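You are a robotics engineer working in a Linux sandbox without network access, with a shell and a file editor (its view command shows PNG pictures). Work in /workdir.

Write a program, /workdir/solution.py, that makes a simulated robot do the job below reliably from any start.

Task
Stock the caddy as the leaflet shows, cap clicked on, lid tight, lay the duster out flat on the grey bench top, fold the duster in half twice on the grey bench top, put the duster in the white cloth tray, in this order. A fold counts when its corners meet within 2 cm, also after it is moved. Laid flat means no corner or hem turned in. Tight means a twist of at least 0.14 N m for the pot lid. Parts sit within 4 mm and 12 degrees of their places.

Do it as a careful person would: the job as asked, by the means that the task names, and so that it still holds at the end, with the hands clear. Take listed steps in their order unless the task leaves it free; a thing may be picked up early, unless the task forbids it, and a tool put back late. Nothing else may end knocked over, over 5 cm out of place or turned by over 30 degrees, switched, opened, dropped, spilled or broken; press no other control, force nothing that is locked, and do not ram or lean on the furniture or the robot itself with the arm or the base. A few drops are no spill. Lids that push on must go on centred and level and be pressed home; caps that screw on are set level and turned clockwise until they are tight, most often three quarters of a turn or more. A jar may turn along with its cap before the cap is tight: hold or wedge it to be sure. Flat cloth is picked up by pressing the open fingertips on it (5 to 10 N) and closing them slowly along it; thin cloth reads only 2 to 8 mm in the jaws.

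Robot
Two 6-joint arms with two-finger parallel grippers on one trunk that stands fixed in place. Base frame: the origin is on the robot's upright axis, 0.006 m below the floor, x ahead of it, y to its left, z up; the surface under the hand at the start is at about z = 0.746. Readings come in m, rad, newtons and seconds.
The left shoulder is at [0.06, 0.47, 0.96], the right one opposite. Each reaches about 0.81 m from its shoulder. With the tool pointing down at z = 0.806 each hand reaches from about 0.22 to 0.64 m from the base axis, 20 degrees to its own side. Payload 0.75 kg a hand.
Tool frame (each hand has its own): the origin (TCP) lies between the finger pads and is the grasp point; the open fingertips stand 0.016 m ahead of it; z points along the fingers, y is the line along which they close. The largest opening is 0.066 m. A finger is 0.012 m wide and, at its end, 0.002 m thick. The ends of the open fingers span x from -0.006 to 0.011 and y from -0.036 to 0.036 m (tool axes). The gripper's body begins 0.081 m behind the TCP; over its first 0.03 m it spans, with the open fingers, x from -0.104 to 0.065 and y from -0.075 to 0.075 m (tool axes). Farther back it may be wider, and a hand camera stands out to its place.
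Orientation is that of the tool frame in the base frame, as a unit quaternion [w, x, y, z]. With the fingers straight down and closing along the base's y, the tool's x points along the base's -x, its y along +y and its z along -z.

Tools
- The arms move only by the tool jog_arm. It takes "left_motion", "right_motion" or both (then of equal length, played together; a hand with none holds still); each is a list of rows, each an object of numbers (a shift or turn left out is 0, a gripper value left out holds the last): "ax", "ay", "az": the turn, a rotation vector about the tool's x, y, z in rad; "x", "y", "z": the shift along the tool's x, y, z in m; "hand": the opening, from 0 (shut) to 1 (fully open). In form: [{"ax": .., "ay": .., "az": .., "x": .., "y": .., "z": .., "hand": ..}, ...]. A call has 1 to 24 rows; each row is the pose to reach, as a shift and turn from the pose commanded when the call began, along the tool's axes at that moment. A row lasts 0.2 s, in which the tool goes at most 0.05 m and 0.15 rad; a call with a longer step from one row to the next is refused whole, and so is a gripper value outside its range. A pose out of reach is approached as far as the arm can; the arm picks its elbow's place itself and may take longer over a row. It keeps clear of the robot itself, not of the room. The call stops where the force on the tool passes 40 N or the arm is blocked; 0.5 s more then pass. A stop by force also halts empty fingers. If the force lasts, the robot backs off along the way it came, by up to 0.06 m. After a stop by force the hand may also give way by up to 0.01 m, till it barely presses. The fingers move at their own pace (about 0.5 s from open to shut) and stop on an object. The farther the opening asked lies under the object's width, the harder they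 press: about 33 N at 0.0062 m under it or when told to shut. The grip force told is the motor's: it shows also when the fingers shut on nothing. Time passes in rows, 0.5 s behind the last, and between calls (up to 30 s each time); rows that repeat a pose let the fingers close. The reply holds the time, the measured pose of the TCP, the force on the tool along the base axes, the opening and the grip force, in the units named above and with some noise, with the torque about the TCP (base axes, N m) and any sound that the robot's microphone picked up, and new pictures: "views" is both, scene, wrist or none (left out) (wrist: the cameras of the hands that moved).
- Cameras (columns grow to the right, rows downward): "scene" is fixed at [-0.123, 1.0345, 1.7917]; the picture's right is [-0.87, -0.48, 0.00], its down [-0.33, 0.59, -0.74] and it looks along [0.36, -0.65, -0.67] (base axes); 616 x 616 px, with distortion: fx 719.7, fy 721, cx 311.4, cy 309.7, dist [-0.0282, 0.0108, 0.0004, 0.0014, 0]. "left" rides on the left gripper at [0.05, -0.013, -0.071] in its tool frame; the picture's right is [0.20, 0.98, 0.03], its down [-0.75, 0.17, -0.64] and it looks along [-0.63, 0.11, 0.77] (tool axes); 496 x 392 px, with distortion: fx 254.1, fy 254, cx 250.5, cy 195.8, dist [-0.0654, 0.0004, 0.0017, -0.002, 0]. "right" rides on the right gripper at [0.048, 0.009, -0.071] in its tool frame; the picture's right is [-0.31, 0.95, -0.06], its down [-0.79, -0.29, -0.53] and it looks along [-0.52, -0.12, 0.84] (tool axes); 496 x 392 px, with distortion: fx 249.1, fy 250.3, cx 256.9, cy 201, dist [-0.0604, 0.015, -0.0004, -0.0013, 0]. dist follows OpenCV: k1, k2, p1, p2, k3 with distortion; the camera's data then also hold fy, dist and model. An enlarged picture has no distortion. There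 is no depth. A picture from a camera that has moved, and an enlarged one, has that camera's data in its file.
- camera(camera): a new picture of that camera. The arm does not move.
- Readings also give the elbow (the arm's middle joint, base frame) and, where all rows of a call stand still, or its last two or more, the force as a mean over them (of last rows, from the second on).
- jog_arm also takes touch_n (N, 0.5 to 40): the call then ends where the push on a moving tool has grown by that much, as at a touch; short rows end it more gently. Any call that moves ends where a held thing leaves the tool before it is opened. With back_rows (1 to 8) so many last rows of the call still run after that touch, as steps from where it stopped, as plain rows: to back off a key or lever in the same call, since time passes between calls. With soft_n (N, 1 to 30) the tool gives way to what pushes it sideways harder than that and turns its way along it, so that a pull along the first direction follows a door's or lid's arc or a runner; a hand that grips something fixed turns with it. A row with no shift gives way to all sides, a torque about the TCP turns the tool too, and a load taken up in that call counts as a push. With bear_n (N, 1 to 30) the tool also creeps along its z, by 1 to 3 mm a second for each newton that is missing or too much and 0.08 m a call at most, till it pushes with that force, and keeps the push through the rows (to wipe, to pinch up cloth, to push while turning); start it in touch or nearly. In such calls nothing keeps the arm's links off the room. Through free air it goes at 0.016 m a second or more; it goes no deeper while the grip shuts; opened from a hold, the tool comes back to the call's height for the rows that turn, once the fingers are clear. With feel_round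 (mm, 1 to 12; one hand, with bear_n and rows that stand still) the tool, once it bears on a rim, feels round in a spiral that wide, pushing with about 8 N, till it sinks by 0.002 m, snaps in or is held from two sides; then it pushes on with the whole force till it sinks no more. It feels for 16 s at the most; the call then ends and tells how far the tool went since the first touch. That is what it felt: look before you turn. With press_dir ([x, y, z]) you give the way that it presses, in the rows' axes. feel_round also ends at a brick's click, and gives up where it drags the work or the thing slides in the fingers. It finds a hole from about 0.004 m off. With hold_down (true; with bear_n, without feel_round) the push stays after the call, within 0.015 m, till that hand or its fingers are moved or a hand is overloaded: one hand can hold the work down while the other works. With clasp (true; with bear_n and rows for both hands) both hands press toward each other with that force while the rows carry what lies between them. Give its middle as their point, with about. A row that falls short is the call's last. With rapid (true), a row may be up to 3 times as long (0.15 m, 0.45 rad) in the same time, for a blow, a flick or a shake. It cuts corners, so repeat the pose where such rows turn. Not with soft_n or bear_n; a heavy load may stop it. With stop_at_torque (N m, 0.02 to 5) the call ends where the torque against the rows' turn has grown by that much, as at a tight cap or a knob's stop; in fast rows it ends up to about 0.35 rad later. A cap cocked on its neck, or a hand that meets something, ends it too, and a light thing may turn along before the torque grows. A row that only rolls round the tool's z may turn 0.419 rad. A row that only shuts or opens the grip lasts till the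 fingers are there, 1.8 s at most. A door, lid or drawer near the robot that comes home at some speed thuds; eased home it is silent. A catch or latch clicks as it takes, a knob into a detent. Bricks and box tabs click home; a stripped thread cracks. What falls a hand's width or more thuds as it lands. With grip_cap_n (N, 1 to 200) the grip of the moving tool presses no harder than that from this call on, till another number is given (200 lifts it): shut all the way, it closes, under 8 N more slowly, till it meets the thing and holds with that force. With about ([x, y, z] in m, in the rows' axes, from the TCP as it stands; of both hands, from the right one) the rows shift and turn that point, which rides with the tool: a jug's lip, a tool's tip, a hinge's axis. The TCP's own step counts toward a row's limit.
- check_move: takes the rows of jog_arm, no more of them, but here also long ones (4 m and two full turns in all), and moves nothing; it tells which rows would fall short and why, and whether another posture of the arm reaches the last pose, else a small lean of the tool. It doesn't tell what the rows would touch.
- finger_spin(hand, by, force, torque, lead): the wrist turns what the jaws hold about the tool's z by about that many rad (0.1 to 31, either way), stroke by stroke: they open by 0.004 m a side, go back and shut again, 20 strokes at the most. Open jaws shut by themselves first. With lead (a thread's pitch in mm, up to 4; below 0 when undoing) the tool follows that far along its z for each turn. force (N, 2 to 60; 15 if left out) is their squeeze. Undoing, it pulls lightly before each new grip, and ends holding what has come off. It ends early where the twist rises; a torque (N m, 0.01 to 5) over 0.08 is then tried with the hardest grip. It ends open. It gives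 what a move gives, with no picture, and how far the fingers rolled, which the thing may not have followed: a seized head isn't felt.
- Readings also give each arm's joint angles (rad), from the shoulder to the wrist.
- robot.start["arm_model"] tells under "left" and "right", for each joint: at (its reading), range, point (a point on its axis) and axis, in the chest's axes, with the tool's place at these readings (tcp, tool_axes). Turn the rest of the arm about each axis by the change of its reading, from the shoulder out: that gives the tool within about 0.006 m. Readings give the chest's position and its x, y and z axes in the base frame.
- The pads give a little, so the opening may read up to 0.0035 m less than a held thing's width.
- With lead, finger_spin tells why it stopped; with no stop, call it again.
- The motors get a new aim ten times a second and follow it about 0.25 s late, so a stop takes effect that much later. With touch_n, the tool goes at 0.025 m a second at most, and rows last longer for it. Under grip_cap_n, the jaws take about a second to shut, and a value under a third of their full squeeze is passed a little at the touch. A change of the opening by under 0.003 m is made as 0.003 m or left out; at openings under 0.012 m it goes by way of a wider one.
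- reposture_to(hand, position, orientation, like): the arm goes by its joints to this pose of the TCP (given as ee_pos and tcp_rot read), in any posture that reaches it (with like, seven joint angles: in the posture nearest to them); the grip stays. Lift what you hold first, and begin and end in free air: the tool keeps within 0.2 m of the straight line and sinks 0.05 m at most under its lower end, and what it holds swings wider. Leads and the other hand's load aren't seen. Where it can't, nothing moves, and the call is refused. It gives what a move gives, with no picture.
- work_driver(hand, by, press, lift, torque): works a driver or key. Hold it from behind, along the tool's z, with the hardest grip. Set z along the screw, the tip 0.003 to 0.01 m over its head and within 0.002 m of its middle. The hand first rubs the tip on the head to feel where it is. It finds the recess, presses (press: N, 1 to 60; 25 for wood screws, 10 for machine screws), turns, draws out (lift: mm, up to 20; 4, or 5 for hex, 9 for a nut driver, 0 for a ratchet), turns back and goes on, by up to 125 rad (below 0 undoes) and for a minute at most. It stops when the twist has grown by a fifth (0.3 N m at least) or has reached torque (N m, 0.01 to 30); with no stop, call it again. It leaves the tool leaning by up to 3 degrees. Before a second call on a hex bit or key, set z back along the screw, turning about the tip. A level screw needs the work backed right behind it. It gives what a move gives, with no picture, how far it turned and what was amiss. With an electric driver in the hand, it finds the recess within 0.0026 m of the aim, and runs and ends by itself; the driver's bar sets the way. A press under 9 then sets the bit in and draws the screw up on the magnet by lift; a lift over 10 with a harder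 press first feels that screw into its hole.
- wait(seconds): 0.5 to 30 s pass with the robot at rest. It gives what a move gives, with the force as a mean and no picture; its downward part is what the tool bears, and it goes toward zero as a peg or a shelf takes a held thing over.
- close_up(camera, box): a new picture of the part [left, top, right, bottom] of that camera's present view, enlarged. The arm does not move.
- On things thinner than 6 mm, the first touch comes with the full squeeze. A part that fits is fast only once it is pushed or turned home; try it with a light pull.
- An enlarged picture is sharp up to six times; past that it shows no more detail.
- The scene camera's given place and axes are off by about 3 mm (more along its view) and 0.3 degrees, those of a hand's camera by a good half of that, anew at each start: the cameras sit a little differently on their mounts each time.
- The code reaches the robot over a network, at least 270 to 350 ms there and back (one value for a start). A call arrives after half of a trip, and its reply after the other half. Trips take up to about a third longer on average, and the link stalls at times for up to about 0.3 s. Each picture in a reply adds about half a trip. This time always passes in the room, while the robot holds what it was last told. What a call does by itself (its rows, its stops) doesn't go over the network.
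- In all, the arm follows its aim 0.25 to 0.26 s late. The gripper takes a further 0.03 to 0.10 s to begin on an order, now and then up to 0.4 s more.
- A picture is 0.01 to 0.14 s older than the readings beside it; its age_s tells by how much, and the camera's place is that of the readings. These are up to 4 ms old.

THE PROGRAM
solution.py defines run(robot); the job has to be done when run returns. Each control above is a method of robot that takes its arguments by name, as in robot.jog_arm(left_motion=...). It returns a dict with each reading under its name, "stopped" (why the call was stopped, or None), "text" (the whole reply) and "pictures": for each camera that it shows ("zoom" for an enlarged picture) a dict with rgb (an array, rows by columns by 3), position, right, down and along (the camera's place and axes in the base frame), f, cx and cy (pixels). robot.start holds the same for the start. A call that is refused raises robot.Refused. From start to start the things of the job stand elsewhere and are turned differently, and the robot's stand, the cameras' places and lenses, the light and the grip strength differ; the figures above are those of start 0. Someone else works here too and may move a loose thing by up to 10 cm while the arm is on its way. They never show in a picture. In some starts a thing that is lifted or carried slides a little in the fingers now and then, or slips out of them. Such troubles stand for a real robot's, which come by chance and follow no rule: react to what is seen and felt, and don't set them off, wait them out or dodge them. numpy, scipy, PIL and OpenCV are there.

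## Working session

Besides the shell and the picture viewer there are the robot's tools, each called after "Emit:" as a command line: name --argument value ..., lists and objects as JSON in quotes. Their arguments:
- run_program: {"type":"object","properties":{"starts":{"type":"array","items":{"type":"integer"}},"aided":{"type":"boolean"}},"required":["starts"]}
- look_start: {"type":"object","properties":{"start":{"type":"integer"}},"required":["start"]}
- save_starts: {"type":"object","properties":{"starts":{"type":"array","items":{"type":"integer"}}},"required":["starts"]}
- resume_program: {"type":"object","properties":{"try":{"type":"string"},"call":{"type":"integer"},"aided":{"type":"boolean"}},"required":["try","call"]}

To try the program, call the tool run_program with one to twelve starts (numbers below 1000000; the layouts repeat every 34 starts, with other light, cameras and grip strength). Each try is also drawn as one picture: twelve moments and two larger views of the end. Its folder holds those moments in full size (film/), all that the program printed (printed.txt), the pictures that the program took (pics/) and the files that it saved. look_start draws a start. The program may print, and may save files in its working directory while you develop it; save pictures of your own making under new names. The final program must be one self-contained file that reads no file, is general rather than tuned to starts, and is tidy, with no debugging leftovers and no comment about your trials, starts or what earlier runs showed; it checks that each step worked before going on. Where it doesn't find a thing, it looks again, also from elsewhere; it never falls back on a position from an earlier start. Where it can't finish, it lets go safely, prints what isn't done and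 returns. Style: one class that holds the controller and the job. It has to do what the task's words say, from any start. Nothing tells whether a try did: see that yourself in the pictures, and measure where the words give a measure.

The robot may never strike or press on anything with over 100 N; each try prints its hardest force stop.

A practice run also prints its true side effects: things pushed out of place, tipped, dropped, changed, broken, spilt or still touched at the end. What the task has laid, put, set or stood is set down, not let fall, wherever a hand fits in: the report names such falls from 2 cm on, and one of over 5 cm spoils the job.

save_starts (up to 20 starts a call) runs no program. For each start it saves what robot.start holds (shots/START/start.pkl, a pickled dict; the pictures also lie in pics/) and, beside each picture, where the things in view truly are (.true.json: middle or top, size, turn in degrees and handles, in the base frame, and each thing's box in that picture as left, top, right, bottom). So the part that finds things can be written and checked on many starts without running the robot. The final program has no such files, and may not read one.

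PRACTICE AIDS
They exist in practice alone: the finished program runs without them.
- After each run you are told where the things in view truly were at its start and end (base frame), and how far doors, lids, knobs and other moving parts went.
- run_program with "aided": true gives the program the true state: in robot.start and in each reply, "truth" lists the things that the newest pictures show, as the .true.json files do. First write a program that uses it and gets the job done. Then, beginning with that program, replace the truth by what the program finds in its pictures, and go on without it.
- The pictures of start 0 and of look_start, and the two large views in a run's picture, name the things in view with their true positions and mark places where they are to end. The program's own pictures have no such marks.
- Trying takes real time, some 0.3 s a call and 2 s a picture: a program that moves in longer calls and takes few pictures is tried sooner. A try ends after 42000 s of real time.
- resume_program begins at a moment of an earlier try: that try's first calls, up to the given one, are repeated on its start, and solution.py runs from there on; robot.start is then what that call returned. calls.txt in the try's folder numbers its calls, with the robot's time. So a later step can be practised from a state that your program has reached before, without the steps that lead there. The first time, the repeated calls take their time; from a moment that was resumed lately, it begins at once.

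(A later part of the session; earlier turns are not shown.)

```bash
cd /workdir && cat src/70_cloth.py | sed -n 1,420p
```

```text
    # ------------------------------------------------------------ room for the duster

    def towed(self, name, shift):
        """Where the caddy comes to stand when it is towed by the can or the pot's lid; it swings in behind them."""
        hitch, caddy = self.seat(name)[:3, 3], self.place["caddy"]
        swerve = wrap(bearing(shift) - bearing(hitch - caddy[:3, 3])) * (1 - np.exp(-length(shift) / 0.14))
        return shifted(hinge(about_z(swerve), hitch) @ caddy, shift)

    def towing(self, name, shift):
        """How to tow the caddy by the can or the pot's lid: (tool pose, opening) or None."""
        hand, here, skip = self.stocker, self.place["caddy"], (name, SEATS[name][0])
        holds = [self.best_hold(hand, (name, grip_of(TOW_AT[name], lean)), skip) for lean in LEANS]
        self.move_caddy(self.towed(name, shift))
        options = [(ease + later - 0.5 * np.arccos(-tool[2, 2]), tool, width) for ease, tool, width in filter(None, holds)
                   for later in [self.ease(hand, shifted(tool, shift), width, skip)] if later is not None
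                   and joint_room(self.posture(hand, shifted(tool, shift + TOW_LAG * unit(shift)))) > -0.06
                   and np.abs(self.posture(hand, tool) - self.posture(hand, shifted(tool, shift))).max() < 1.3]
        self.move_caddy(here)
        return max(options, key=lambda option: option[0])[1:] if options else None

    def tow_caddy(self, name, shift, tool, width):
        hand, before = self.stocker, self.seat(name)[:3, 3]
        self.travel(hand, self.posture(hand, shifted(tool, 0.085 * UP)), width)
        self.track_caddy(self.look(hand, self.caddy_corners()))
        tool = shifted(tool, self.seat(name)[:3, 3] - before)
        self.approach(hand, tool, (0.01, 0.0))
        self.close_on(hand, name, self.seat(name))
        self.held[hand] = None
        self.lost["caddy"] = self.place["caddy"][:3, 3]
        self.slide(hand, shifted(tool, shift + TOW_LAG * unit(shift)), 0.01, touching=True)
        self.note('towed', name, shift, (self.tool(hand) - shifted(tool, shift))[:3, 3] * 1000, self.force(hand))  #D
        self.move_caddy(self.towed(name, shift))
        self.slide(hand, self.tool(hand), touching=True)
        self.set_jaws(hand, width)
        self.slide(hand, shifted(self.tool(hand), 0.09 * UP))
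        self.refind_caddy()
        del self.lost["caddy"]
        self.note('   now', self.place["caddy"][:3, 3], [(n, self.true(n)['centre'][2], self.true(n)['tilt'], self.true(n)['yaw']) for n in ('can', 'oil', 'cap', 'lid', 'pot', 'caddy') if self.true(n)])  #D

    def tows(self):
        """The tows that keep the caddy on the bench and clear of the other things: (part to hold, shift)."""
        for name, way in itertools.product(TOW_AT, np.arange(-5, 6) * 0.15):
            for far in np.arange(0.04, 0.33, 0.03):
                shift = far * np.sign(HOLES[SEATS[name][0]][0]) * heading(bearing(self.place["caddy"][:, 0]) + way)
                edge = even_ring(self.caddy_corners(self.towed(name, shift))[:4], 0.02)
                if self.bench_margin(edge).min() < 0.03 or any(distance_to(thing, self.place[thing], edge).min() < 0.03
                                                               for thing in {"leaflet", "tray", "rest"} & set(self.place)):
                    break
                yield name, shift

    def choose_site(self, tows):
        """Choose where the duster is to lie flat; gives the tow that makes room for it there, or None."""
        sites = np.array([pose(about_z(yaw), spot) for yaw in np.arange(-3, 4) * 0.1
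                          for spot in level_grid(np.array([0.44, -0.02, self.level]), 0.15, 0.015).reshape(-1, 3)
                          if abs(spot[0] - 0.44) < 0.07])

        def placed(points):
            return np.vstack(points) @ sites[:, :3, :3].transpose(0, 2, 1) + sites[:, None, :3, 3] + 0.003 * UP

        def crowding(name, frame, points, enough):
            gaps = distance_to(name, frame, points.reshape(-1, 3)).reshape(len(sites), -1).min(1)
            return np.maximum(enough - gaps, 0) ** 2 + 4 * np.maximum(0.025 - gaps, 0) ** 2

        rims = placed([even_ring(box_corners(size)[:4], 0.0447) + 0.02 * (size[0] > size[1]) * EX
                       for size in (DUSTER_SIZE, DUSTER_SIZE[[1, 0, 2]], 0.4 * DUSTER_SIZE)])
        fingers, wrists = (placed([(x, SENSE[hand] * y, 0) for x in (-0.09, -0.035, 0.02, 0.075) for hand in HANDS]) for y in (0.215, 0.25))
        reach = length(flat(placed([(0.11, -0.145 * SENSE[hand], 0) for hand in HANDS]) - list(SHOULDER.values()))).max(1)
        crowded = (sum(0.6 * crowding(name, self.place[name], points, 0.06) for points in (rims, fingers)
                       for name in ("tray", "rest", "leaflet") if name in self.place)
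                   + 2 * np.maximum(0.035 - self.bench_margin(rims).min(1), 0) ** 2 + 0.5 * np.maximum(reach - 0.58, 0) ** 2
                   + 3 * np.maximum(0.265 - rims[..., 0].min(1), 0) ** 2)
        options = []
        for name, shift in [("can", np.zeros(3)), *tows]:
            caddy = self.towed(name, shift)
            total = crowded + 0.6 * crowding("caddy", caddy, rims, 0.11) + 0.6 * crowding("caddy", caddy, wrists, 0.1)
            cost = 0.0004 * shift.any() + 0.002 * length(shift) + 0.001 * length(caddy[:3, 0] - self.place["caddy"][:3, 0])
            options.append((total.min() + cost, name, shift, sites[total.argmin()]))
        for cost, name, shift, self.site in sorted(options, key=lambda option: option[0]):
            self.note('site', cost * 1e3, shift, self.site[:3, 3], bearing(self.site[:, 0]))  #D
            if not shift.any():
                return None
            towing = self.towing(name, shift)
            if towing:
                return name, shift, *towing

    def clear_site(self):
        """Choose where the duster is to be spread, and draw the caddy aside while it is in the way."""
        self.park(self.caddy_corners())
        self.find_tray()
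        if self.caddy_home is None:
            self.caddy_home = self.place["caddy"]
        for left in range(3, -1, -1):
            tow = self.choose_site(self.tows() if left else ())
            if not tow:
                return
            self.tow_caddy(*tow)

    def return_caddy(self):
        """Draw the caddy back to where it stood."""
        def astray(frame):
            return length(self.caddy_corners(frame) - self.caddy_corners(self.caddy_home)).mean()

        for _ in range(3):
            tows = sorted((tow for tow in self.tows() if astray(self.towed(*tow)) < astray(self.place["caddy"]) - 0.02),
                          key=lambda tow: astray(self.towed(*tow)))
            tow = next(((*tow, *towing) for tow in tows[:20] for towing in [self.towing(*tow)] if towing), None)
            if tow:
                self.tow_caddy(*tow)

    # ------------------------------------------------------------ handling cloth

    def cloth_chart(self, views, grid):
        """For places on the bench: 1 where the duster shows, -1 where a view shows bare ground, else 0."""
        cloth, bare = 0.0, 0.0
        for view in views:
            share, (_, saturation, value) = tint(view, "cloth").copy(), cv2.split(view["hsv"])
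            for name in {"rest", "oil", "rod", "brush"} & set(self.place):
                hull = cv2.convexHull(project(view, self.extent(name, margin=0.004)).clip(-9999, 9999).astype(np.int32))
                cv2.fillConvexPoly(share, hull * (np.abs(hull).max() < 9999), 0)
            pixels, printed = project(view, grid), self.on_leaflet(view, grid.reshape(-1, 3)).reshape(grid.shape[:-1])
            cloth = np.maximum(cloth, sample(share, pixels) * ~printed)
            bare = np.maximum(bare, sample(cv2.erode(ramp(value, 0.64, 0.76) * ramp(saturation, 0.28, 0.18), np.ones((3, 3))), pixels))
        return cloth * (1 - bare) - bare

    def see_duster(self):
        """The duster's rim on the bench, as both hands' cameras see it from above; each sees what the other's fingers hide."""
        for half in (0.3, 0.45, 0.45, 0.3):
            centre, goals = flat(self.place["duster"][:3, 3]) + self.level * UP, {}
            for hand, aside in zip(HANDS, centre + [(-0.135, 0.1, 0.0), (0.015, -0.1, 0.0)]):
                q = self.outlook(hand, aside, 0.4, SENSE[hand] * np.pi / 2 - bearing(aside - SHOULDER[hand]))
                goals[hand] = self.resting_posture(hand) if q is None else q
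            self.go(goals, dict.fromkeys(HANDS, OPENING))
            views, grid = [self.look(hand) for hand in HANDS], level_grid(centre, half, 0.0015)
            rim = rim_of(np.maximum(self.cloth_chart(views, grid + 0.002 * UP), 0), grid)
            if rim is not None:
                self.place["duster"] = pose(self.place["duster"][:3, :3], (rim.min(0) + rim.max(0)) / 2)
                if length(self.place["duster"][:3, 3] - centre) < 0.08:
                    self.cloth_note(views, rim)  #D
                    return rim
        raise RuntimeError("the duster was not found")

    def tips(self, hand):
        """The pose of the fingertips."""
        return self.tool(hand) @ pose(np.eye(3), TIPS)

    def next_posture(self, hand, tips, last):
        """The posture a step from the last that has the fingertips at a pose, turned from it as little as the joints allow."""
        def misfit(q):
            return six_of(inverse(tips) @ self.tool(hand, q) @ pose(np.eye(3), TIPS)) * np.repeat([1.0, 100.0], 3)

        q, last = self.posture(hand, tips @ pose(np.eye(3), -TIPS)), np.clip(last, *SWEEP_RANGE)
        low, high = np.clip([last - 0.3, last + 0.3], *SWEEP_RANGE)
        return q if ((low < q) & (q < high)).all() else least_squares(misfit, last, bounds=(low, high), ftol=1e-4).x

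    def joint_rows(self, rows):
        """The joint paths that take the fingertips through rows of stances."""
        paths = {hand: [] for hand in rows[0]}
        for stances, (hand, path) in itertools.product(rows, paths.items()):
            path.append(self.next_posture(hand, stances[hand], [self.q[hand], *path][-1]))
        return paths

    def sweep_rows(self, stops, step):
        """The stances, row by row, that take the fingertips of one or both hands in step through some poses."""
        stops = [{hand: self.tips(hand) for hand in stops[0]}, *stops]
        moves = np.array([[six_of(inverse(a[hand]) @ b[hand]) for hand in a] for a, b in zip(stops, stops[1:])])
        rows = np.r_[0, np.cumsum(np.maximum(length(moves[..., :3]) / 0.12, length(moves[..., 3:]) / step).max(1) + 1e-6)]
        parts = np.interp(self.eased(rows[-1]) * rows[-1], rows, range(len(rows)))
        return [{hand: between(stops[i][hand], stops[i + 1][hand], part - i) for hand in stops[0]}
                for part in parts for i in [min(int(part), len(moves) - 1)]]

    def sweep(self, stops, step=0.02, widths=None, touching=True):
        self.follow(self.joint_rows(self.sweep_rows(stops, step)), widths, touching)

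    def stances(self, hand, spot, ways, moves=()):
        """Poses of fingertips that stand level round a spot, close along one of some ways and can make some moves.

        Gives (merit, the pose and those that it moves to), the best first.
        """
        options = []
        for way, flip, lean in itertools.product(np.atleast_2d(ways), (-1, 1), np.arange(-6, 7) * 0.14):
            path = [move @ pose(pointing_down(bearing(way) + flip * np.pi / 2, lean), spot) for move in (np.eye(4), *moves)]
            tools = [tips @ pose(np.eye(3), -TIPS) for tips in path]
            eases = list(itertools.takewhile(lambda ease: ease is not None, (self.ease(hand, tool, 0.05, ()) for tool in tools)))
            if len(eases) == len(tools) and np.abs(np.diff([self.posture(hand, tool) for tool in tools], axis=0)).max(initial=0) < 2.6:
                options.append((np.mean(eases) - 0.6 * abs(lean) - 0.3 * SENSE[hand] * path[0][1, 0], path))
        return sorted(options, key=lambda option: -option[0])

    def postures(self, stances):
        return {hand: self.posture(hand, tips @ pose(np.eye(3), -TIPS)) for hand, tips in stances.items()}

    def pair_up(self, options):
        """The best stances of both hands that keep them apart: (merit, poses) or None."""
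        for pair in sorted(itertools.product(*options.values()), key=lambda pair: -pair[0][0] - pair[1][0])[:400]:
            stops = [dict(zip(options, stop)) for stop in zip(pair[0][1], pair[1][1])]
            if all(self.hand_gap(self.postures(stop)) > 0.025 for stop in stops):
                return pair[0][0] + pair[1][0], stops[0]
        return None

    def press(self, rows, widths, force):
        """Take the fingertips through rows of stances and openings while they bear on the bench."""
        aims = {hand: self.lead(hand, path) + [self.strain(hand, q, force * ramp(i, -1, 1)) for i, q in enumerate(path)]
                for hand, path in self.joint_rows(rows).items()}
        self.play(aims, dict.fromkeys(aims, widths))

    def stroke(self, stances, widths, force, outward=None):
        """Move the fingertips along the cloth: both alike, or the outward one while the other stays."""
        self.press([self.raised(stances, 0.0, outward, width / 2) for width in widths], widths, force)

    def holds_cloth(self, hand):
        return 0.0008 < self.width(hand) < 0.02

    def check_hold(self, hands):
        if not all(map(self.holds_cloth, hands)):
            raise RuntimeError("the duster slipped out of the fingers")

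    @staticmethod
    def raised(stances, height, moves=None, part=1.0):
        return {hand: shifted(tips, height * UP + part * (moves or {}).get(hand, 0.0)) for hand, tips in stances.items()}

    def hover_over(self, stances, width, beside=False):
        """Go to some poses of the fingertips; a hand that goes alone sends the other away, unless it is to work beside it."""
        goals = {hand: self.posture(hand, self.within_reach(hand, tips[:3, :3], tips[:3, 3])) for hand, tips in stances.items()}
        if len(goals) == 1 and not beside:
            return self.travel(*goals.popitem(), width)
        self.go(goals, dict.fromkeys(goals, width))

    def take_aim(self, stances, rim):
        """Come over some stances and correct them by how each hand's own camera sees the duster's rim."""
        self.hover_over(self.raised(stances, 0.03, {hand: tips[:3, 2] for hand, tips in stances.items()}, -0.1), OPENING)
        edges, aimed = [(rim[::2] + 0.002 * UP, unit(np.roll(rim, -3, 0) - np.roll(rim, 3, 0))[::2], "cloth")], {}
        for hand, tips in stances.items():
            view = self.look(hand)
            frame = fit_pose([view], lambda eye: edges, np.eye(4), [0, 0, 0, 0.004, 0.004, 0], (0.016, 0.012, 0.008))[0]
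            grid = level_grid(tips[:3, 3], 0.012, 0.003)
            self.note('aim', hand, frame[:2, 3] * 1000, sample(tint(view, "cloth"), project(view, grid)).mean()); self.draw(view, lambda eye: edges, frame, 'aim')  #D
            if sample(tint(view, "cloth"), project(view, grid)).mean() < 0.3:
                raise RuntimeError("the duster is not where it was")
            aimed[hand] = frame @ tips
        return aimed

    def touch_down(self, stances, width, height=0.016):
        self.sweep([self.raised(stances, height)], 0.025, dict.fromkeys(stances, width), False)
        self.sweep([self.raised(stances, 0.002)], 0.008)

    def gather(self, stances, width, force, outward=None):
        """Shut the fingertips along the cloth: from both sides, or from outward to a finger that stays."""
        widths = np.r_[width, np.linspace(width, 0, 8)]
        self.stroke(stances, widths, force, outward)
        if max(map(self.width, stances)) > 0.012:
            self.press([stances] * 2, 0.0, force)
        self.press([self.raised(stances, 0.004)] * 2, 0.0, 0.0)
        for hand in stances: self.note('pinch', hand, width, force, self.width(hand), self.force(hand), (self.tips(hand) - stances[hand])[:3, 3] * 1000, stances[hand][:2, 3] * 1000, 'lean', np.arccos(-stances[hand][2, 2]))  #D

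    def pinch(self, stances, width, force, outward):
        """Take hold of flat cloth; a hand that stays empty tries again, wider and harder."""
        empty = stances
        for more, tilt in ((0.0, 0.0), (2.0, 0.035), (4.0, -0.07)):
            empty = {hand: tips @ pose(turn(tilt * EX), 0) for hand, tips in empty.items()}
            self.touch_down(self.raised(empty, 0.0, outward, width / 2), width)
            self.gather(empty, width, force + more, outward)
            empty = {hand: tips for hand, tips in empty.items() if not self.holds_cloth(hand)}
            if not empty:
                break
            self.stroke(empty, np.linspace(0, width, 5), 2.0, outward)
            width = min(width + 0.006, OPENING)
        self.check_hold(stances)

    def rub(self, stances, frame, goal, width, force):
        """Draw and turn the fingertips, and the cloth under them, along the bench as a frame goes to a goal."""
        step = six_of(inverse(frame) @ goal)
        parts = np.r_[0, 0, self.eased(max(length(step[3:]) / 0.014, length(step[:3]) / 0.09))]
        self.touch_down(stances, width)
        self.press([{hand: between(frame, goal, part) @ inverse(frame) @ tips for hand, tips in stances.items()}
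                    for part in parts], width, force)
        self.sweep([self.raised({hand: self.tips(hand) for hand in stances}, 0.07)], touching=False)

    # ------------------------------------------------------------ spreading

    def site_corner(self, hand, side, inset=0.0):
        """A corner of the site: side is -1 for the near edge and 1 for the far one."""
        return carry(self.site, (DUSTER_SIZE / 2 - inset) * [side, -SENSE[hand], 0])

    def loose_side(self):
        """The side of the site where the duster has been stretched least."""
        return -self.hem[2] if self.hem else -1

    def draw_corner(self, rim, jobs, pinned=False):
        """Of some jobs, each a point of the rim and a goal, do the longest: slide that corner of the duster there.

        If it is to be pinned, the other hand holds its far end down meanwhile.
        """
        options = []
        for (index, goal), hand in itertools.product(jobs, HANDS):
            inward = unit(rim[index - 15] + rim[(index + 15) % len(rim)] - 2 * rim[index])
            spot = rim[index] + 0.014 * inward
            options += [(merit + 10 * length(goal - spot) - 0.5 * abs(path[0][:3, 1] @ inward), hand, path[0], goal - spot)
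                        for merit, path in self.stances(hand, spot, ANY_WAY, [pose(np.eye(3), part * (goal - spot)) for part in (0.5, 1.0)])
                        if not pinned or SENSE[hand] * (spot - rim.mean(0))[1] < 0]
        if not options:
            raise RuntimeError("the duster is out of reach")
        _, hand, tips, move = max(options, key=lambda option: option[0])
        self.note('PULL', hand, tips[:2, 3], move[:2], pinned)  #D
        self.pulls += 1
        self.take_aim({hand: tips}, rim)
        self.place["duster"] = shifted(self.place["duster"], move / 2)
        end = rim[(rim @ move).argmin()]
        pair = pinned and self.pair_up({hand: [(0.0, [tips])], OTHER[hand]: self.stances(
            OTHER[hand], end + 0.02 * unit(rim.mean(0) - end), ANY_WAY)})
        if pair:
            pin = {OTHER[hand]: pair[1][OTHER[hand]]}
            self.hover_over(self.raised(pair[1], 0.07), 0.012)
            self.touch_down(pair[1], 0.012)
            self.press([pin] * 3, 0.012, 7.0)
        self.rub({hand: tips}, tips, shifted(tips, move), 0.012, 3.0)
        if pair:
            self.sweep([self.raised(pin, 0.07)], touching=False)

    def pull_out(self, rim):
        """Draw an end of a heap's loose side toward its corner of the site, and farther if the heap has not opened."""
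        inset = 0.035 - 0.02 * np.clip(self.pulls - 1, 0, 2) * EY
        side = self.loose_side() * (-1) ** (self.pulls // 4)
        self.draw_corner(rim, [((rim @ self.site[:3, :3] @ [side, -0.6 * SENSE[hand], 0]).argmax(), self.site_corner(hand, side, inset))
                               for hand in HANDS], self.pulls > 2 and ring_area(rim) < 0.6 * DUSTER_AREA)

    @staticmethod
    def corner_hold(hand, tips, outward, way, hanging, twist=0.0):
        """The orientation of a hand that has pinched a corner along its diagonal, as the duster lies (0) or hangs (1).

        The hem leads along a way.  A twist above zero tightens the hem, one below zero the duster's side.
        """
        aside = -SENSE[hand] * np.sign(way[0]) * np.cross(UP, way)
        diagonal = unit((1 - twist) * way + (1 + twist) * aside)
        return (turn((hanging * np.pi / 2 + max(twist, 0.0)) * np.cross(way, UP))
                @ turn(hanging * np.pi / 2 * np.cross(UP, diagonal)) @ swing(outward, diagonal) @ tips[:3, :3])

    def hems(self, rim, widths):
        """Pairs of corners that may end a hem of one of some widths, the likeliest first.

        A heap is best taken by its near side, and a duster that has been spread by its best hem, if it can be
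        the one that hung lowest.  The more pulls have been in vain, the less is asked of a pair, and chance
        keeps a vain choice from lasting.
        """
        options, spread = [], 1.0 if self.hangs else ramp(ring_area(rim) / DUSTER_AREA, 0.62, 0.8)
        vain = max(self.pulls - (1 if self.hangs else 3), 0) * (len(widths) > 1)
        for first, second in itertools.permutations(rim_corners(rim), 2):
            apart, inward = length(second[0] - first[0]), unit(np.cross(UP, second[0] - first[0]))
            ahead = inward @ self.site[:3, 0]
            beyond = -((rim - first[0]) @ inward).min()
            bent = length(np.linspace(first[0], second[0], 20)[:, None] - rim).min(1).mean()
            as_hem = (first[3] + second[3] + 1.5 * np.exp(-((apart + 0.005 - widths) / 0.022) ** 2).max() - 60 * bent
                      - 0.25 * ahead * self.loose_side() + 0.3 * (1 if apart > 0.31 else min(ahead, 0))
                      + self.random.normal(0, min(0.08 * self.hangs, 0.6) * (len(widths) > 1)))
            score = spread * as_hem + (1 - spread) * (2 * ahead + 1.5 * ramp(apart, 0.22, 0.27) - 1) - 25 * beyond
            if (widths.min() - 0.045 - 0.03 * min(vain, 2) < apart < 0.37 + 0.05 * vain and beyond < 0.06 + 0.02 * vain
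                    and score > 0.9 - 0.2 * self.pulls - vain):
                options.append((score, first, second))
                self.note('hem', score, first[0][:2], first[3], second[0][:2], second[3])  #D
        return [option[1:] for option in sorted(options, key=lambda option: -option[0])]

    def hem_grips(self, rim, first, second):
        """How to take a hem by its corners: stances, the ways to the tips and the side of the site for it; or None."""
        inward, options, outward = unit(np.cross(UP, second[0] - first[0])), {}, {}
        side, apart = 1 if inward @ self.site[:3, 0] < -0.5 else -1, length(first[0] - second[0])
        for hand, (tip, hem, flank, square) in zip(HANDS[::-side], [(first[0], first[2], first[1], first[3]), second]):
            if square < 0.4:
                hem, flank = unit(first[0] + second[0] - 2 * tip), inward
            spots = tip + 0.02 * hem + 0.016 * flank + np.outer(np.arange(0, 0.02, 0.002), hem + flank)
            outward[hand] = -unit(hem + flank)
            spot = spots[np.minimum(ring_depth(rim, spots), 0.012).argmax()] - 0.027 * outward[hand]
            goal = carry(self.hem_line(side, DUSTER_SIZE[int(apart < 0.31)]), [-0.015 * side, -SENSE[hand] * (apart / 2 - 0.03), 0])
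            options[hand] = self.stances(hand, spot, outward[hand], [pose(np.eye(3), 0.027 * outward[hand])] + [
                shifted(hinge(self.corner_hold(hand, np.eye(4), outward[hand], side * self.site[:3, 0], hanging), spot),
                        goal - spot + hanging * 0.2 * (UP - side * self.site[:3, 0])) for hanging in (1, 0)])
        pair = self.pair_up(options)
        self.note('grips', side, first[0][:2], second[0][:2], [len(s) for s in options.values()], bool(pair))  #D
        return pair and (pair[1], outward, side)

    def reach_hem(self, rim, widths):
        """How to take the best hem in reach; or None, after a pull that brings one into reach or into sight."""
        hems = self.hems(rim, widths)[:3]
        for corners in hems:
            grips = self.hem_grips(rim, *corners)
            if grips:
                return grips
        for near, far in (sorted((corner[0] for corner in corners), key=lambda tip: tip[0]) for corners in hems):
            if far[0] - near[0] > 0.15 and self.pulls < 2:
                return self.draw_corner(rim, [(length(rim - near).argmin(), near + 0.075 * unit((rim.mean(0) - near) * EY))])
        return self.pull_out(rim)

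    def span(self):
        return length(self.tips("left")[:3, 3] - self.tips("right")[:3, 3])

    def hem_poses(self, line, span, back, height, hanging, twist=0.0):
        """The poses of fingertips that hold a hem so far back from a frame's y axis, where it is to lie, and so high."""
        poses, (stances, outward, side) = {}, self.hem
        for hand in HANDS:
            spot = carry(line, [-side * (HEM_INSET + back), -SENSE[hand] * span / 2, height])
            for part in np.linspace(hanging, 0, 8):
                poses[hand] = pose(self.corner_hold(hand, stances[hand], outward[hand], side * line[:3, 0], part, twist), spot)
                q = self.posture(hand, self.within_reach(hand, poses[hand][:3, :3], spot))
                if (self.clearance(hand, q, 0.0, ("duster", "bench")) > 0.012
                        and carry(self.tool(hand, q), hand_points(0.0))[:, 2].min() > self.level + min(0.015, height - 0.01)):
                    break
            if part < hanging: self.note('   less hanging', hand, back, height, hanging, part)  #D
        return poses

    def hem_line(self, side, depth=DUSTER_SIZE[0]):
        """Where on a side of the site the held hem is to lie when so much cloth hangs from it."""
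        spare = (depth - DUSTER_SIZE[0]) / 2
        return self.site @ pose(np.eye(3), [side * (DUSTER_SIZE[0] + spare - 0.024) / 2 - 0.012 + (side > 0) * 1.2 * spare,
                                            np.clip(-self.site[1, 3], -abs(spare), abs(spare)), 0])

    def hang(self, rim, stances, outward, side):
        """Lift the duster by two corners and stretch the hem between them; gives the span of the hands."""
        self.hem = stances, outward, side
        self.pinch(self.take_aim(stances, rim), 0.036, 4.5, {hand: 1.5 * way for hand, way in outward.items()})
        self.snap('pinched', self.place["duster"][:3, 3], (0.3, 0.36, 0.02))  #D
        span, widest = np.clip(self.span() - 0.015, 0.18, 0.27), max(self.span() - 0.01, 0.31)
        reached, line = 0.0, self.hem_line(side)
```

```bash
cd /workdir && cat src/70_cloth.py | sed -n 420,800p
```

```text
        reached, line = 0.0, self.hem_line(side)
        self.place["duster"] = self.site
        lifted, aloft = self.raised(stances, 0.08), self.hem_poses(line, span, 0.16, 0.36, 1, -0.15)
        midway = {hand: pose(between(lifted[hand], aloft[hand], 0.6)[:3, :3], (lifted[hand] + aloft[hand])[:3, 3] / 2) for hand in HANDS}
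        apart = (midway["right"] - midway["left"])[:3, 3]
        midway = self.raised(midway, 0.06, {hand: SENSE[hand] * unit(apart) for hand in HANDS}, (span - length(apart)) / 2)
        try:
            self.sweep([lifted, midway, aloft], 0.025)
        except RuntimeError:
            if self.tips("left")[2, 3] < midway["left"][2, 3]:
                self.sweep([lifted, self.raised(stances, 0.01)])
            raise
        while span < widest and self.span() > reached + 0.008:
            self.check_hold(HANDS)
            span, reached = min(span + 0.015, widest), self.span()
            self.sweep([self.hem_poses(line, span, 0.16, 0.36, 1, -0.15)])
            self.note('   span', span, self.span(), self.force('left'), self.force('right'))  #D
        self.snap('hanging', self.site[:3, 3], (0.2, 0.4, 0.38))  #D
        self.check_hold(HANDS)
        return self.span()

    def fling(self, line, span, depth, swing_path):
        """Swing the hanging duster, so that its lower hem lands on the far side of the site from a line, its edge leading."""
        rows = [self.hem_poses(line, span, depth - 0.024 + lead, depth + rise, 1, -0.15) for lead, rise in swing_path]
        self.sweep(rows[:1], 0.02)
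        self.follow(self.joint_rows(rows[1:]), touching=True, rapid=True)
        self.snap('flung', self.site[:3, 3], (0.36, 0.4, 0.1))  #D

    def lay_hem(self, line, span, stops):
        """Bring the held hem by way of some stops down to a line, its corners trailing outward, and stroke them out."""
        self.sweep([*(self.hem_poses(line, span, *stop) for stop in [*stops, (0.002, 0.028, 0.1, 0.25)]),
                    self.hem_poses(line, span - 0.02, 0.005, 0.01, 0, 0.15), self.hem_poses(line, span, 0.0, 0.004, 0)], 0.012)
        self.snap('down', line[:3, 3], (0.3, span + 0.1, 0.02))  #D
        ends, side = self.hem_poses(line, span, 0.0, 0.0, 0), self.hem[2]
        ways = {hand: unit(side * line[:3, 0] - SENSE[hand] * line[:3, 1]) for hand in HANDS}
        self.stroke(ends, np.r_[0, np.linspace(0, 0.042, 7), 0.042], 3.0, ways)
        self.sweep([self.raised(ends, 0.07, ways, 0.021)], touching=False)

    def shed_duster(self):
        """Part the hands, and lay down what they still hold of the duster, drawing it toward the site's near corners."""
        if self.hand_gap({}) < 0.02:
            way = unit(flat(np.subtract(*(carry(self.tool(hand), -0.1 * UP) for hand in HANDS))))
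            self.sweep([{hand: shifted(self.tips(hand), 0.01 * UP - 0.025 * SENSE[hand] * way) for hand in HANDS}])
        holds = {hand: self.tips(hand) for hand in HANDS if self.holds_cloth(hand)}
        if any(tips[2, 3] > self.level + 0.07 for tips in holds.values()):
            stops = [{hand: pose(swing(tips[:3, 2], -UP) @ tips[:3, :3], self.site_corner(hand, side, 0.085) + way)
                      for hand, tips in holds.items()} for side, way in ((1, 0.25 * UP), (-1, 0.015 * UP - 0.04 * EX))]
            for hand in set(HANDS) - set(holds):
                self.go({hand: self.resting_posture(hand, away_from=carry(self.site, box_corners((0.3, 0.3, 0.3))))}, {})
            self.sweep(stops, 0.025)

    def spread(self, rim, widths):
        """Hang the duster by a hem and draw it over the site; a heap with no hem is pulled wider."""
        grips = self.reach_hem(rim, widths) if self.hangs or self.pulls > 1 else self.pull_out(rim)
        if not grips:
            return
        self.folds, self.hangs, self.pulls = 0, self.hangs + 1, 0
        span = self.hang(rim, *grips)
        depth = DUSTER_SIZE[int(span < 0.26)]
        line = self.hem_line(grips[2], depth)
        self.note('LAY', depth, self.hangs % 2 == 0)  #D
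        self.fling(line, span, depth, SWING if self.hangs % 2 else WHIP)
        self.lay_hem(line, span, LAYING)

    # ------------------------------------------------------------ folding

    @staticmethod
    def lies_square(rim, folds):
        """Whether a rim is that of the duster with so many folds, with no corner or side dented."""
        box, (least, most, dent) = rim_box(rim), FOLDED[folds]
        sides = length(np.roll(box, -1, 0) - box).reshape(2, 2)
        return ((least < sides) & (sides < most)).all() and length(even_ring(box)[:, None] - rim).min(1).max() < dent

    @staticmethod
    def frame_of(rim, way):
        """The middle of an oblong rim, with x along the sides that are nearest to a way."""
        box = rim_box(rim)
        sides = np.roll(box, -1, 0) - box
        along = max(unit(sides - np.roll(sides, 2, 0)), key=lambda side: side @ way)
        return pose(about_z(bearing(along)), box.mean(0))

    def corners_of(self, rim, side):
        """The corners at the near (-1) or far (1) end of an oblong rim, as frames whose x leads away from the robot."""
        axes, box = self.frame_of(rim, EX)[:3, :3], rim_box(rim)
        return {hand: pose(axes, box[(box @ axes @ [side, -SENSE[hand], 0]).argmax()]) for hand in HANDS}

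    def track(self, corners):
        """Where the duster's far corners have got to."""
        area = np.vstack([carry(corner, box_corners((0.24, 0.14, 0))) for corner in corners.values()])
        views, found = [self.look("scene", area), *map(self.look, HANDS)], {}
        for hand, corner in corners.items():
            def pattern(x, y):
                out, far = np.maximum(x, -SENSE[hand] * y), np.maximum(np.abs(x), np.abs(y))
                return -np.clip(out / 0.001, -1, 1) * (np.abs(out) < 0.009) * (far < 0.045)

            grid = level_grid(carry(corner, 0.002 * UP), 0.09, 0.001)
            score, frame = match_pattern(self.cloth_chart(views, grid), grid, pattern, 0.05, bearing(corner[:, 0]) + np.arange(-3, 4) * 0.07,
                                         length(grid - corner[:3, 3]) < 0.04)[0]
            found[hand] = shifted(corner, flat((frame - corner)[:3, 3]) * (score > 0.7))
            self.note('cloth track', hand, score, frame[:2, 3] * 1000, (frame - corner)[:2, 3] * 1000, self.own())  #D
        return found

    def side_hold(self, hand, corner, stop, steeper):
        """The pose of fingertips at a stop beside a corner, if the hand points down by so much more."""
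        (along, inward, height, width, slant, slope, angle), sense = stop, SENSE[hand]
        way = heading(sense * (np.pi / 2 - slant))
        rotation = (about_y(angle) @ turn(0.85 * np.cos(angle) * np.cross(UP, way))
                    @ np.column_stack([sense * np.cross(UP, way), sense * UP, way]))
        rotation = turn((slope + steeper + np.arcsin(rotation[2, 2])) * unit(np.cross(UP, rotation[:, 2]))) @ rotation
        spot = [along, sense * (inward + 0.01 * steeper * ramp(angle, 0, 0.8)), height]
        tips = corner @ pose(rotation, spot) @ pose(np.eye(3), np.sign(np.cos(angle)) * sense * width / 2 * EY)
        overturned = wrap(self.postures({hand: tips})[hand][5] - 2.89)
        return tips @ pose(about_z(-sense * overturned * (0 < overturned < 1.2)), 0)

    def side_room(self, hand, corner, stop):
        """How much room a hand has at a stop beside a corner, and how much steeper it has to be for that."""
        options = []
        for steeper in np.arange(6) * 0.1:
            q = self.postures({hand: self.side_hold(hand, corner, stop, steeper)})[hand]
            options.append((min(self.clearance(hand, q, round(stop[3], 3), ("duster", "bench")), joint_room(q) + 0.12), steeper))
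            if options[-1][0] > 0.009:
                break
        return max(options)

    def side_path(self, corners, stops):
        """The stances of hands that go through some stops beside their corners and keep clear of the other things."""
        paths = [[self.side_hold(hand, corner, stop, steeper) for stop, steeper in
                  zip(stops, ndimage.maximum_filter1d([self.side_room(hand, corner, stop)[1] for stop in stops], 3))]
                 for hand, corner in corners.items()]
        return [dict(zip(corners, poses)) for poses in zip(*paths)]

    def side_stroke(self, corners, stops):
        """Open or shut the hands as they go through some stops."""
        stops = np.vstack([stops, stops[-1]])
        self.press(self.side_path(corners, stops), stops[:, 3], 0.0)

    def arc(self):
        """The stops of hands that turn the duster's near end over for its next fold."""
        half, (slant, drawn, _) = DUSTER_SIZE[self.folds] / 2, FOLDS[self.folds]
        return np.array([(max(half - (half - END_INSET) * np.cos(angle) - drawn, END_INSET), ENTRY[-1, 1],
                          0.003 + 0.002 * (1 + self.folds) * angle + (half - END_INSET) * (0.81 * sine + 0.2 * sine ** 4),
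                          0.0, slant, 0.83 + (slant - 0.5) * sine ** 2, min(angle, 0.97 * np.pi))
                         for angle in np.linspace(0, np.pi, 13) for sine in [np.sin(angle)]])

    def can_fold(self, corners, most=0.5):
        """Whether both hands have room to fold the duster by some near corners, being steeper by so much at most."""
        return all(room > 0.004 and steeper <= most for stop in [*self.arc()[-1] + LEAVING[3:], *ENTRY, *self.arc()]
                   for hand, corner in corners.items() for room, steeper in [self.side_room(hand, corner, stop)])

    def folding_place(self, start):
        """The place nearest to a start where the once folded duster lies end on and leaves both hands room."""
        size, options = np.array([DUSTER_SIZE[1], DUSTER_SIZE[0] / 2, 0]), []
        for x, y, yaw in itertools.product(np.arange(0.405, 0.52, 0.015), np.arange(-7, 8) * 0.025, np.arange(-3, 4) * 0.15):
            frame = pose(about_z(yaw), [x, y, self.level])
            rim = carry(frame, even_ring(box_corners(size)[:4], 0.034))
            room = min(self.bench_margin(rim).min() + 0.012,
                       *(distance_to(name, place, rim).min() for name, place in self.place.items() if name != "duster"))
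            reach = max(length(flat(carry(frame, size * [0.5, -0.5 * SENSE[hand], 0]) - SHOULDER[hand])) for hand in HANDS)
            if room > 0.006:
                options.append((5 * min(room, 0.03) - 3 * reach - length(frame[:3, 3] - start) - 0.1 * abs(yaw), frame))
        options.sort(key=lambda option: -option[0])
        for (doubt, most), (_, frame) in itertools.product(((0.02, 0.15), (0.01, 0.35), (0.0, 0.5)), options[:150]):
            if self.can_fold({hand: frame @ pose(np.eye(3), (size / 2 + doubt * EY) * [-1, -SENSE[hand], 0]) for hand in HANDS}, most):
                self.note('folding place', most, frame[:2, 3], bearing(frame[:, 0]))  #D
                return frame
        raise RuntimeError("there is no room for the second fold")

    def swivel(self, rim, frame, goal):
        """Slide and turn the folded duster with both hands, so that a frame on it comes as far toward a goal as they allow."""
        for part, apart in itertools.product((1.0, 0.6, 0.3), (0.11, 0.09)):
            end = pose(between(frame, goal, part)[:3, :3], goal[:3, 3])
            moves, way = [between(frame, end, half) @ inverse(frame) for half in (0.5, 1.0)], np.sign(frame[1, 0] + goal[1, 0]) * EX
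            pair = self.pair_up({hand: self.stances(hand, carry(frame, -apart * SENSE[hand] * way), ANY_WAY, moves) for hand in HANDS})
            if pair:
                self.note('SWIVEL', part, apart)  #D
                self.take_aim(pair[1], rim)
                self.place["duster"] = end
                return self.rub(pair[1], frame, end, 0.03, 3.0)
        raise RuntimeError("the duster is out of reach")

    def raise_rucks(self, rim, corners):
        """Push up a ruck in each side of the duster; gives how each hand's own camera sees the duster shifted."""
        outward = {hand: -corner[:3, 0] for hand, corner in corners.items()}
        pair = self.pair_up({hand: self.stances(hand, carry(corner, [0.13, 0.014 * SENSE[hand], 0]), corner[:3, 0])
                             for hand, corner in corners.items()})
        if not pair:
            raise RuntimeError("the duster's sides are out of reach")
        stances, gap = self.take_aim(pair[1], rim), 0.036 - 0.005 * (self.pulls % 3)
        self.touch_down(self.raised(stances, 0.0, outward, OPENING / 2), OPENING)
        self.stroke(stances, np.r_[OPENING, OPENING, np.linspace(OPENING, gap, 6), gap], 4.5, outward)
        self.sweep([self.raised(stances, 0.06, outward, gap / 2)], 0.015, touching=False)
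        return {hand: tips @ inverse(pair[1][hand]) for hand, tips in stances.items()}

    def take_sides(self, corners):
        """Put a finger under each ruck, then slide one hand after the other to its corner and shut it.

        Gives the corners as they have come to lie and how far they stand out beyond the fingers.
        """
        entry, corners, ends = self.side_path(corners, ENTRY), dict(corners), {}
        self.hover_over(entry[0], ENTRY[0, 3])
        self.sweep(entry[1:2], 0.012, touching=False)
        self.sweep(entry[2:-1], 0.007)
        for hand in HANDS:
            for left in (2, 1, 0):
                self.sweep(self.side_path({hand: corners[hand]}, ENTRY[-1:]), 0.008)
                ends[hand] = self.overhang(hand, corners[hand])
                self.note('   slid', hand, ends[hand], self.own())  #D
                if ends[hand] < END_INSET + 0.008 or not left:
                    break
                corners[hand] = corners[hand] @ pose(np.eye(3), max(END_INSET - ends[hand], -0.02) * EX)
            self.side_stroke({hand: corners[hand]}, np.linspace(ENTRY[-1], self.arc()[0], 8))
        return corners, ends

    def leave_sides(self, corners, stop):
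        """Open the hands at a stop and draw them out to the sides."""
        self.side_stroke(corners, stop + LEAVING[:3])
        self.sweep(self.side_path(corners, stop + LEAVING[3:]), 0.012, touching=False)

    def overhang(self, hand, corner):
        """How far the duster's end stands out beyond the finger that is under it near a corner."""
        finger = flat(carry(self.tips(hand), -SENSE[hand] * self.width(hand) / 2 * EY)) + (self.level + 0.005) * UP
        beyond = np.arange(0.08, 0.0, -0.001)
        grid = carry(pose(corner[:3, :3], finger), np.outer(np.arange(0, 0.022, 0.002), SENSE[hand] * EY) - beyond[:, None, None] * EX)
        covered = np.median(self.cloth_chart([self.look(hand)], grid), 1) > 0.3
        return beyond[covered.argmax()] if covered.any() else 0.0

    def fold(self, rim):
        """Take the duster's near end from both sides and turn it over onto the far end."""
        aims, arc = self.raise_rucks(rim, self.corners_of(rim, -1)), self.arc()
        self.pulls += 1
        near, ends = self.take_sides({hand: aims[hand] @ corner for hand, corner in self.corners_of(rim, -1).items()})
        self.peek('left')  #D
        for hand in HANDS: self.note('GRIP', hand, self.width(hand), ends[hand], self.in_tool(hand))  #D
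        for done, lifted in ((0, 2), (2, 6)):
            self.sweep(self.side_path(near, arc[done + 1:lifted + 1]), 0.014)
            if not all(map(self.holds_cloth, HANDS)):
                self.note('NO HOLD', lifted)  #D
                self.sweep(self.side_path(near, arc[lifted - 1::-1]), 0.014)
                return self.leave_sides(near, arc[0])
        _, drawn, offset = FOLDS[self.folds]
        far = {hand: aims[hand] @ corner @ pose(np.eye(3), offset - (arc[-1, 0] + ends[hand]) * EX)
               for hand, corner in self.track(self.corners_of(rim - 0.8 * drawn * near["left"][:3, 0], 1)).items()}
        self.place["duster"] = between(*far.values(), 0.5) @ pose(about_z(-np.pi / (2 - self.folds)), (0.75 * DUSTER_SIZE[self.folds] - drawn) * EX)
        self.folds, self.pulls = self.folds + 1, 0
        self.sweep(self.side_path(far, arc[7:]), 0.013)
        self.snap('down', self.place["duster"][:3, 3], (0.3, 0.38, 0.1)); self.note('steeper', [[round(self.side_room(h, far[h], s)[1] * 10) for s in arc] for h in HANDS])  #D
        self.leave_sides(far, arc[-1])

    def fold_duster(self):
        """Lay the duster out flat and fold it twice; each look at it tells what is to be done next."""
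        for _ in range(30):
            rim = self.see_duster()
            self.mark('seen')  #D
            folds = next((folds for folds in range(self.folds + 1) if self.lies_square(rim, folds)), None)
            if folds is None:
                self.spread(rim, DUSTER_SIZE[:2])
                continue
            self.folds, near = folds, self.corners_of(rim, -1)
            if folds == 2:
                return
            if (length((near["left"] - near["right"])[:, 3]) < 0.31) == folds and self.can_fold(near):
                self.fold(rim)
            elif folds:
                frame = self.frame_of(rim, self.place["duster"][:3, 0])
                self.swivel(rim, frame, self.folding_place(frame[:3, 3]))
            else:
                self.spread(rim, DUSTER_SIZE[1:2])
        raise RuntimeError("the duster is not folded")

    # ------------------------------------------------------------ putting away

    def find_tray(self):
        """Take the tray's place and turn from above."""
        if "tray" not in self.place:
            self.locate("tray")
        guess = self.place["tray"]
        hand, outline = self.nearer_hand(guess[:3, 3]), outline_of("tray")
        views = [self.look("scene", self.extent("tray", margin=0.1))]
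        if self.hover(hand, guess[:3, 3], 0.42):
            views.append(self.look(hand))
        centres = level_grid(guess[:3, 3], 0.11, 0.008).reshape(-1, 3)
        guesses = [frame @ pose(about_z(yaw), 0) for view in views for yaw in (0, np.pi / 2)
                   for _, frame in likely_poses(view, outline, centres, np.arange(0, np.pi, 0.08), 0.006)[:1]]
        score, frame = max((polish(views, outline, guess, [0, 0, 0.05, 0.008, 0.008, 0], 0 * UP) for guess in guesses),
                           key=lambda entry: entry[0])
        self.note('tray', score, self.miss('tray', frame), np.degrees(bearing(frame[:, 0])))  #D
        for view in views: self.draw(view, outline, frame, 'tray')  #D
        self.place["tray"] = frame

    def shove(self, rim, hand, goal):
        """Slide and turn the folded duster with one hand, as far toward a pose as the arm allows."""
        frame = self.frame_of(rim, self.place["duster"][:3, 0])
        step = six_of(inverse(frame) @ goal)
        for part in (1.0, 0.6, 0.3, 0.0):
            goal = frame @ nudge(step * [0, 0, part, 1, 1, 0])
            moves = [between(frame, goal, part) @ inverse(frame) for part in (0.5, 1.0)]
            for _, path in self.stances(hand, frame[:3, 3], ANY_WAY, moves):
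                stances = {hand: path[0]}
                self.take_aim(stances, rim)
                self.place["duster"] = goal
                return self.rub(stances, frame, goal, 0.06, 3.0)
        raise RuntimeError("the duster is out of reach")

    def towpath(self, nose, via):
        """The poses of the folded duster's nose as it is towed by way of a place into the middle of the tray."""
        middle = self.place["tray"][:3, 3]
        way = unit(middle - via)
        for _ in range(3):
            stops = np.array([nose[:3, 3], carry(nose, 0.04 * EX), via, middle + 0.077 * way])
            gone = np.r_[0, np.cumsum(length(np.diff(stops, axis=0)))]
            spots = np.transpose([np.interp(np.linspace(0, gone[-1], 40), gone, column) for column in stops.T])
            poses = [nose]
            for spot in spots[1:]:
                way = unit(spot - carry(poses[-1], -0.09 * EX))
                poses.append(pose(about_z(bearing(way)), spot))
        return poses

    def tow_duster(self, rim, hand):
        """Take the folded duster by its last crease and draw it over the rim into the tray."""
        tray, frame = self.place["tray"], self.frame_of(rim, self.place["duster"][:3, 0])
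        nose = frame @ pose(np.eye(3), (DUSTER_SIZE[1] / 4 - 0.036) * EX)
        vias = tray[:3, 3] + np.vstack([far * heading(np.arange(48) * np.pi / 24) for far in (0.06, 0.1, 0.15, 0.2)])
        paths = [self.towpath(nose, via) for via in vias
                 if length(flat(via - SHOULDER[hand])) < 0.72 and unit(tray[:3, 3] - via) @ unit(via - nose[:3, 3]) > -0.2]
        for path in sorted(paths, key=lambda path: abs(path[-1][:3, 0] @ tray[:3, 1]) + 30 * length(path[20][:3, 3] - path[19][:3, 3])):
            gone = np.arange(40) * length(path[20][:3, 3] - path[19][:3, 3])
            heights = np.minimum(0.016 + 0.7 * gone, np.interp(gone[::-1], (0.0, 0.012, 0.025, 0.045), (0.008, 0.045, 0.07, 0.09)))
            moves = [shifted(stop, height * UP) @ inverse(nose) for stop, height in zip(path, heights)]
            options = self.stances(hand, nose[:3, 3], nose[:3, 0], [shifted(stop, 0.04 * UP) @ inverse(nose) for stop in path[3::4]])
            if options:
                break
        else:
            raise RuntimeError("the tray is out of reach")
        self.note('tow', path[-1][:3, 0] @ tray[:3, 1], [p[:2, 3] for p in path[::13]], 'lean', np.arccos(-options[0][1][0][2, 2]))  #D
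        tips = shifted(self.take_aim({hand: options[0][1][0]}, rim)[hand], 0.005 * UP)
        self.pinch({hand: pose(turn(0.1 * nose[:3, 1]) @ tips[:3, :3], tips[:3, 3])}, 0.048, 3.0, {hand: nose[:3, 0]})
        self.snap('gripped', frame[:3, 3], (0.3, 0.2, 0.04))  #D
        self.place["duster"] = pose(path[-1][:3, :3], tray[:3, 3])
        self.sweep([{hand: move @ tips} for move in moves], 0.016)
        self.play({hand: [self.aim[hand]] * 3}, {hand: 0.03})
        self.sweep([self.raised({hand: self.tips(hand)}, 0.08)], touching=False)

    def see_in_tray(self, hand):
        """The duster's rim as a hand's camera sees it from above, if its middle is in the tray."""
        middle = self.place["tray"][:3, 3] + TRAY_FLOOR * UP
        if not self.hover(hand, middle, 0.36):
            raise RuntimeError("the tray is out of reach")
        view, grid = self.look(hand), level_grid(middle + 0.008 * UP, 0.24, 0.0015)
        self.place["tray"] = polish([view], outline_of("tray"), self.place["tray"], [0, 0, 0.03, 0.004, 0.004, 0], 0 * UP)[1]
        rim = rim_of(np.maximum(self.cloth_chart([view], grid), 0), grid - 0.008 * UP)
        if rim is not None: self.cloth_note([view], rim)  #D
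        return rim if rim is not None and length(rim.mean(0) - middle) < 0.08 else None

    def put_away(self):
        """Turn the folded duster's last crease toward the tray, tow it in and slide it clear of the walls."""
        self.find_tray()
        hand, tray = self.nearer_hand(self.place["tray"][:3, 3]), self.place["tray"]
        start = carry(self.site, [-0.01, -0.06 * SENSE[hand], 0])
        entry = min(carry(tray, [0.12 * EX, -0.12 * EX]), key=lambda end: length(end - start))
        start = pose(about_z(bearing(entry - start)), start)
        for attempt in range(8):
            rim = self.see_in_tray(hand) if length(self.place["duster"][:3, 3] - tray[:3, 3]) < 0.1 else None
            if rim is not None:
                tray = self.place["tray"]
                self.note('in tray', outside_box(*carry(inverse(tray), rim).T[:2], TRAY_SIZE).max())  #D
                if outside_box(*carry(inverse(tray), rim).T[:2], TRAY_SIZE).max() < (0.0 if self.mishaps or attempt > 4 else -0.006):
                    return
                self.shove(rim, hand, tray @ pose(about_z(np.pi * (tray[:3, 0] @ self.place["duster"][:3, 0] < 0)), 0))
                continue
            rim = self.see_duster()
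            miss = six_of(inverse(start) @ self.frame_of(rim, self.place["duster"][:3, 0]))
            if abs(miss[2]) < 0.3 and length(miss[3:]) < 0.04:
                self.tow_duster(rim, hand)
            else:
                self.shove(rim, hand, start)
        raise RuntimeError("the duster is not in the tray")
```

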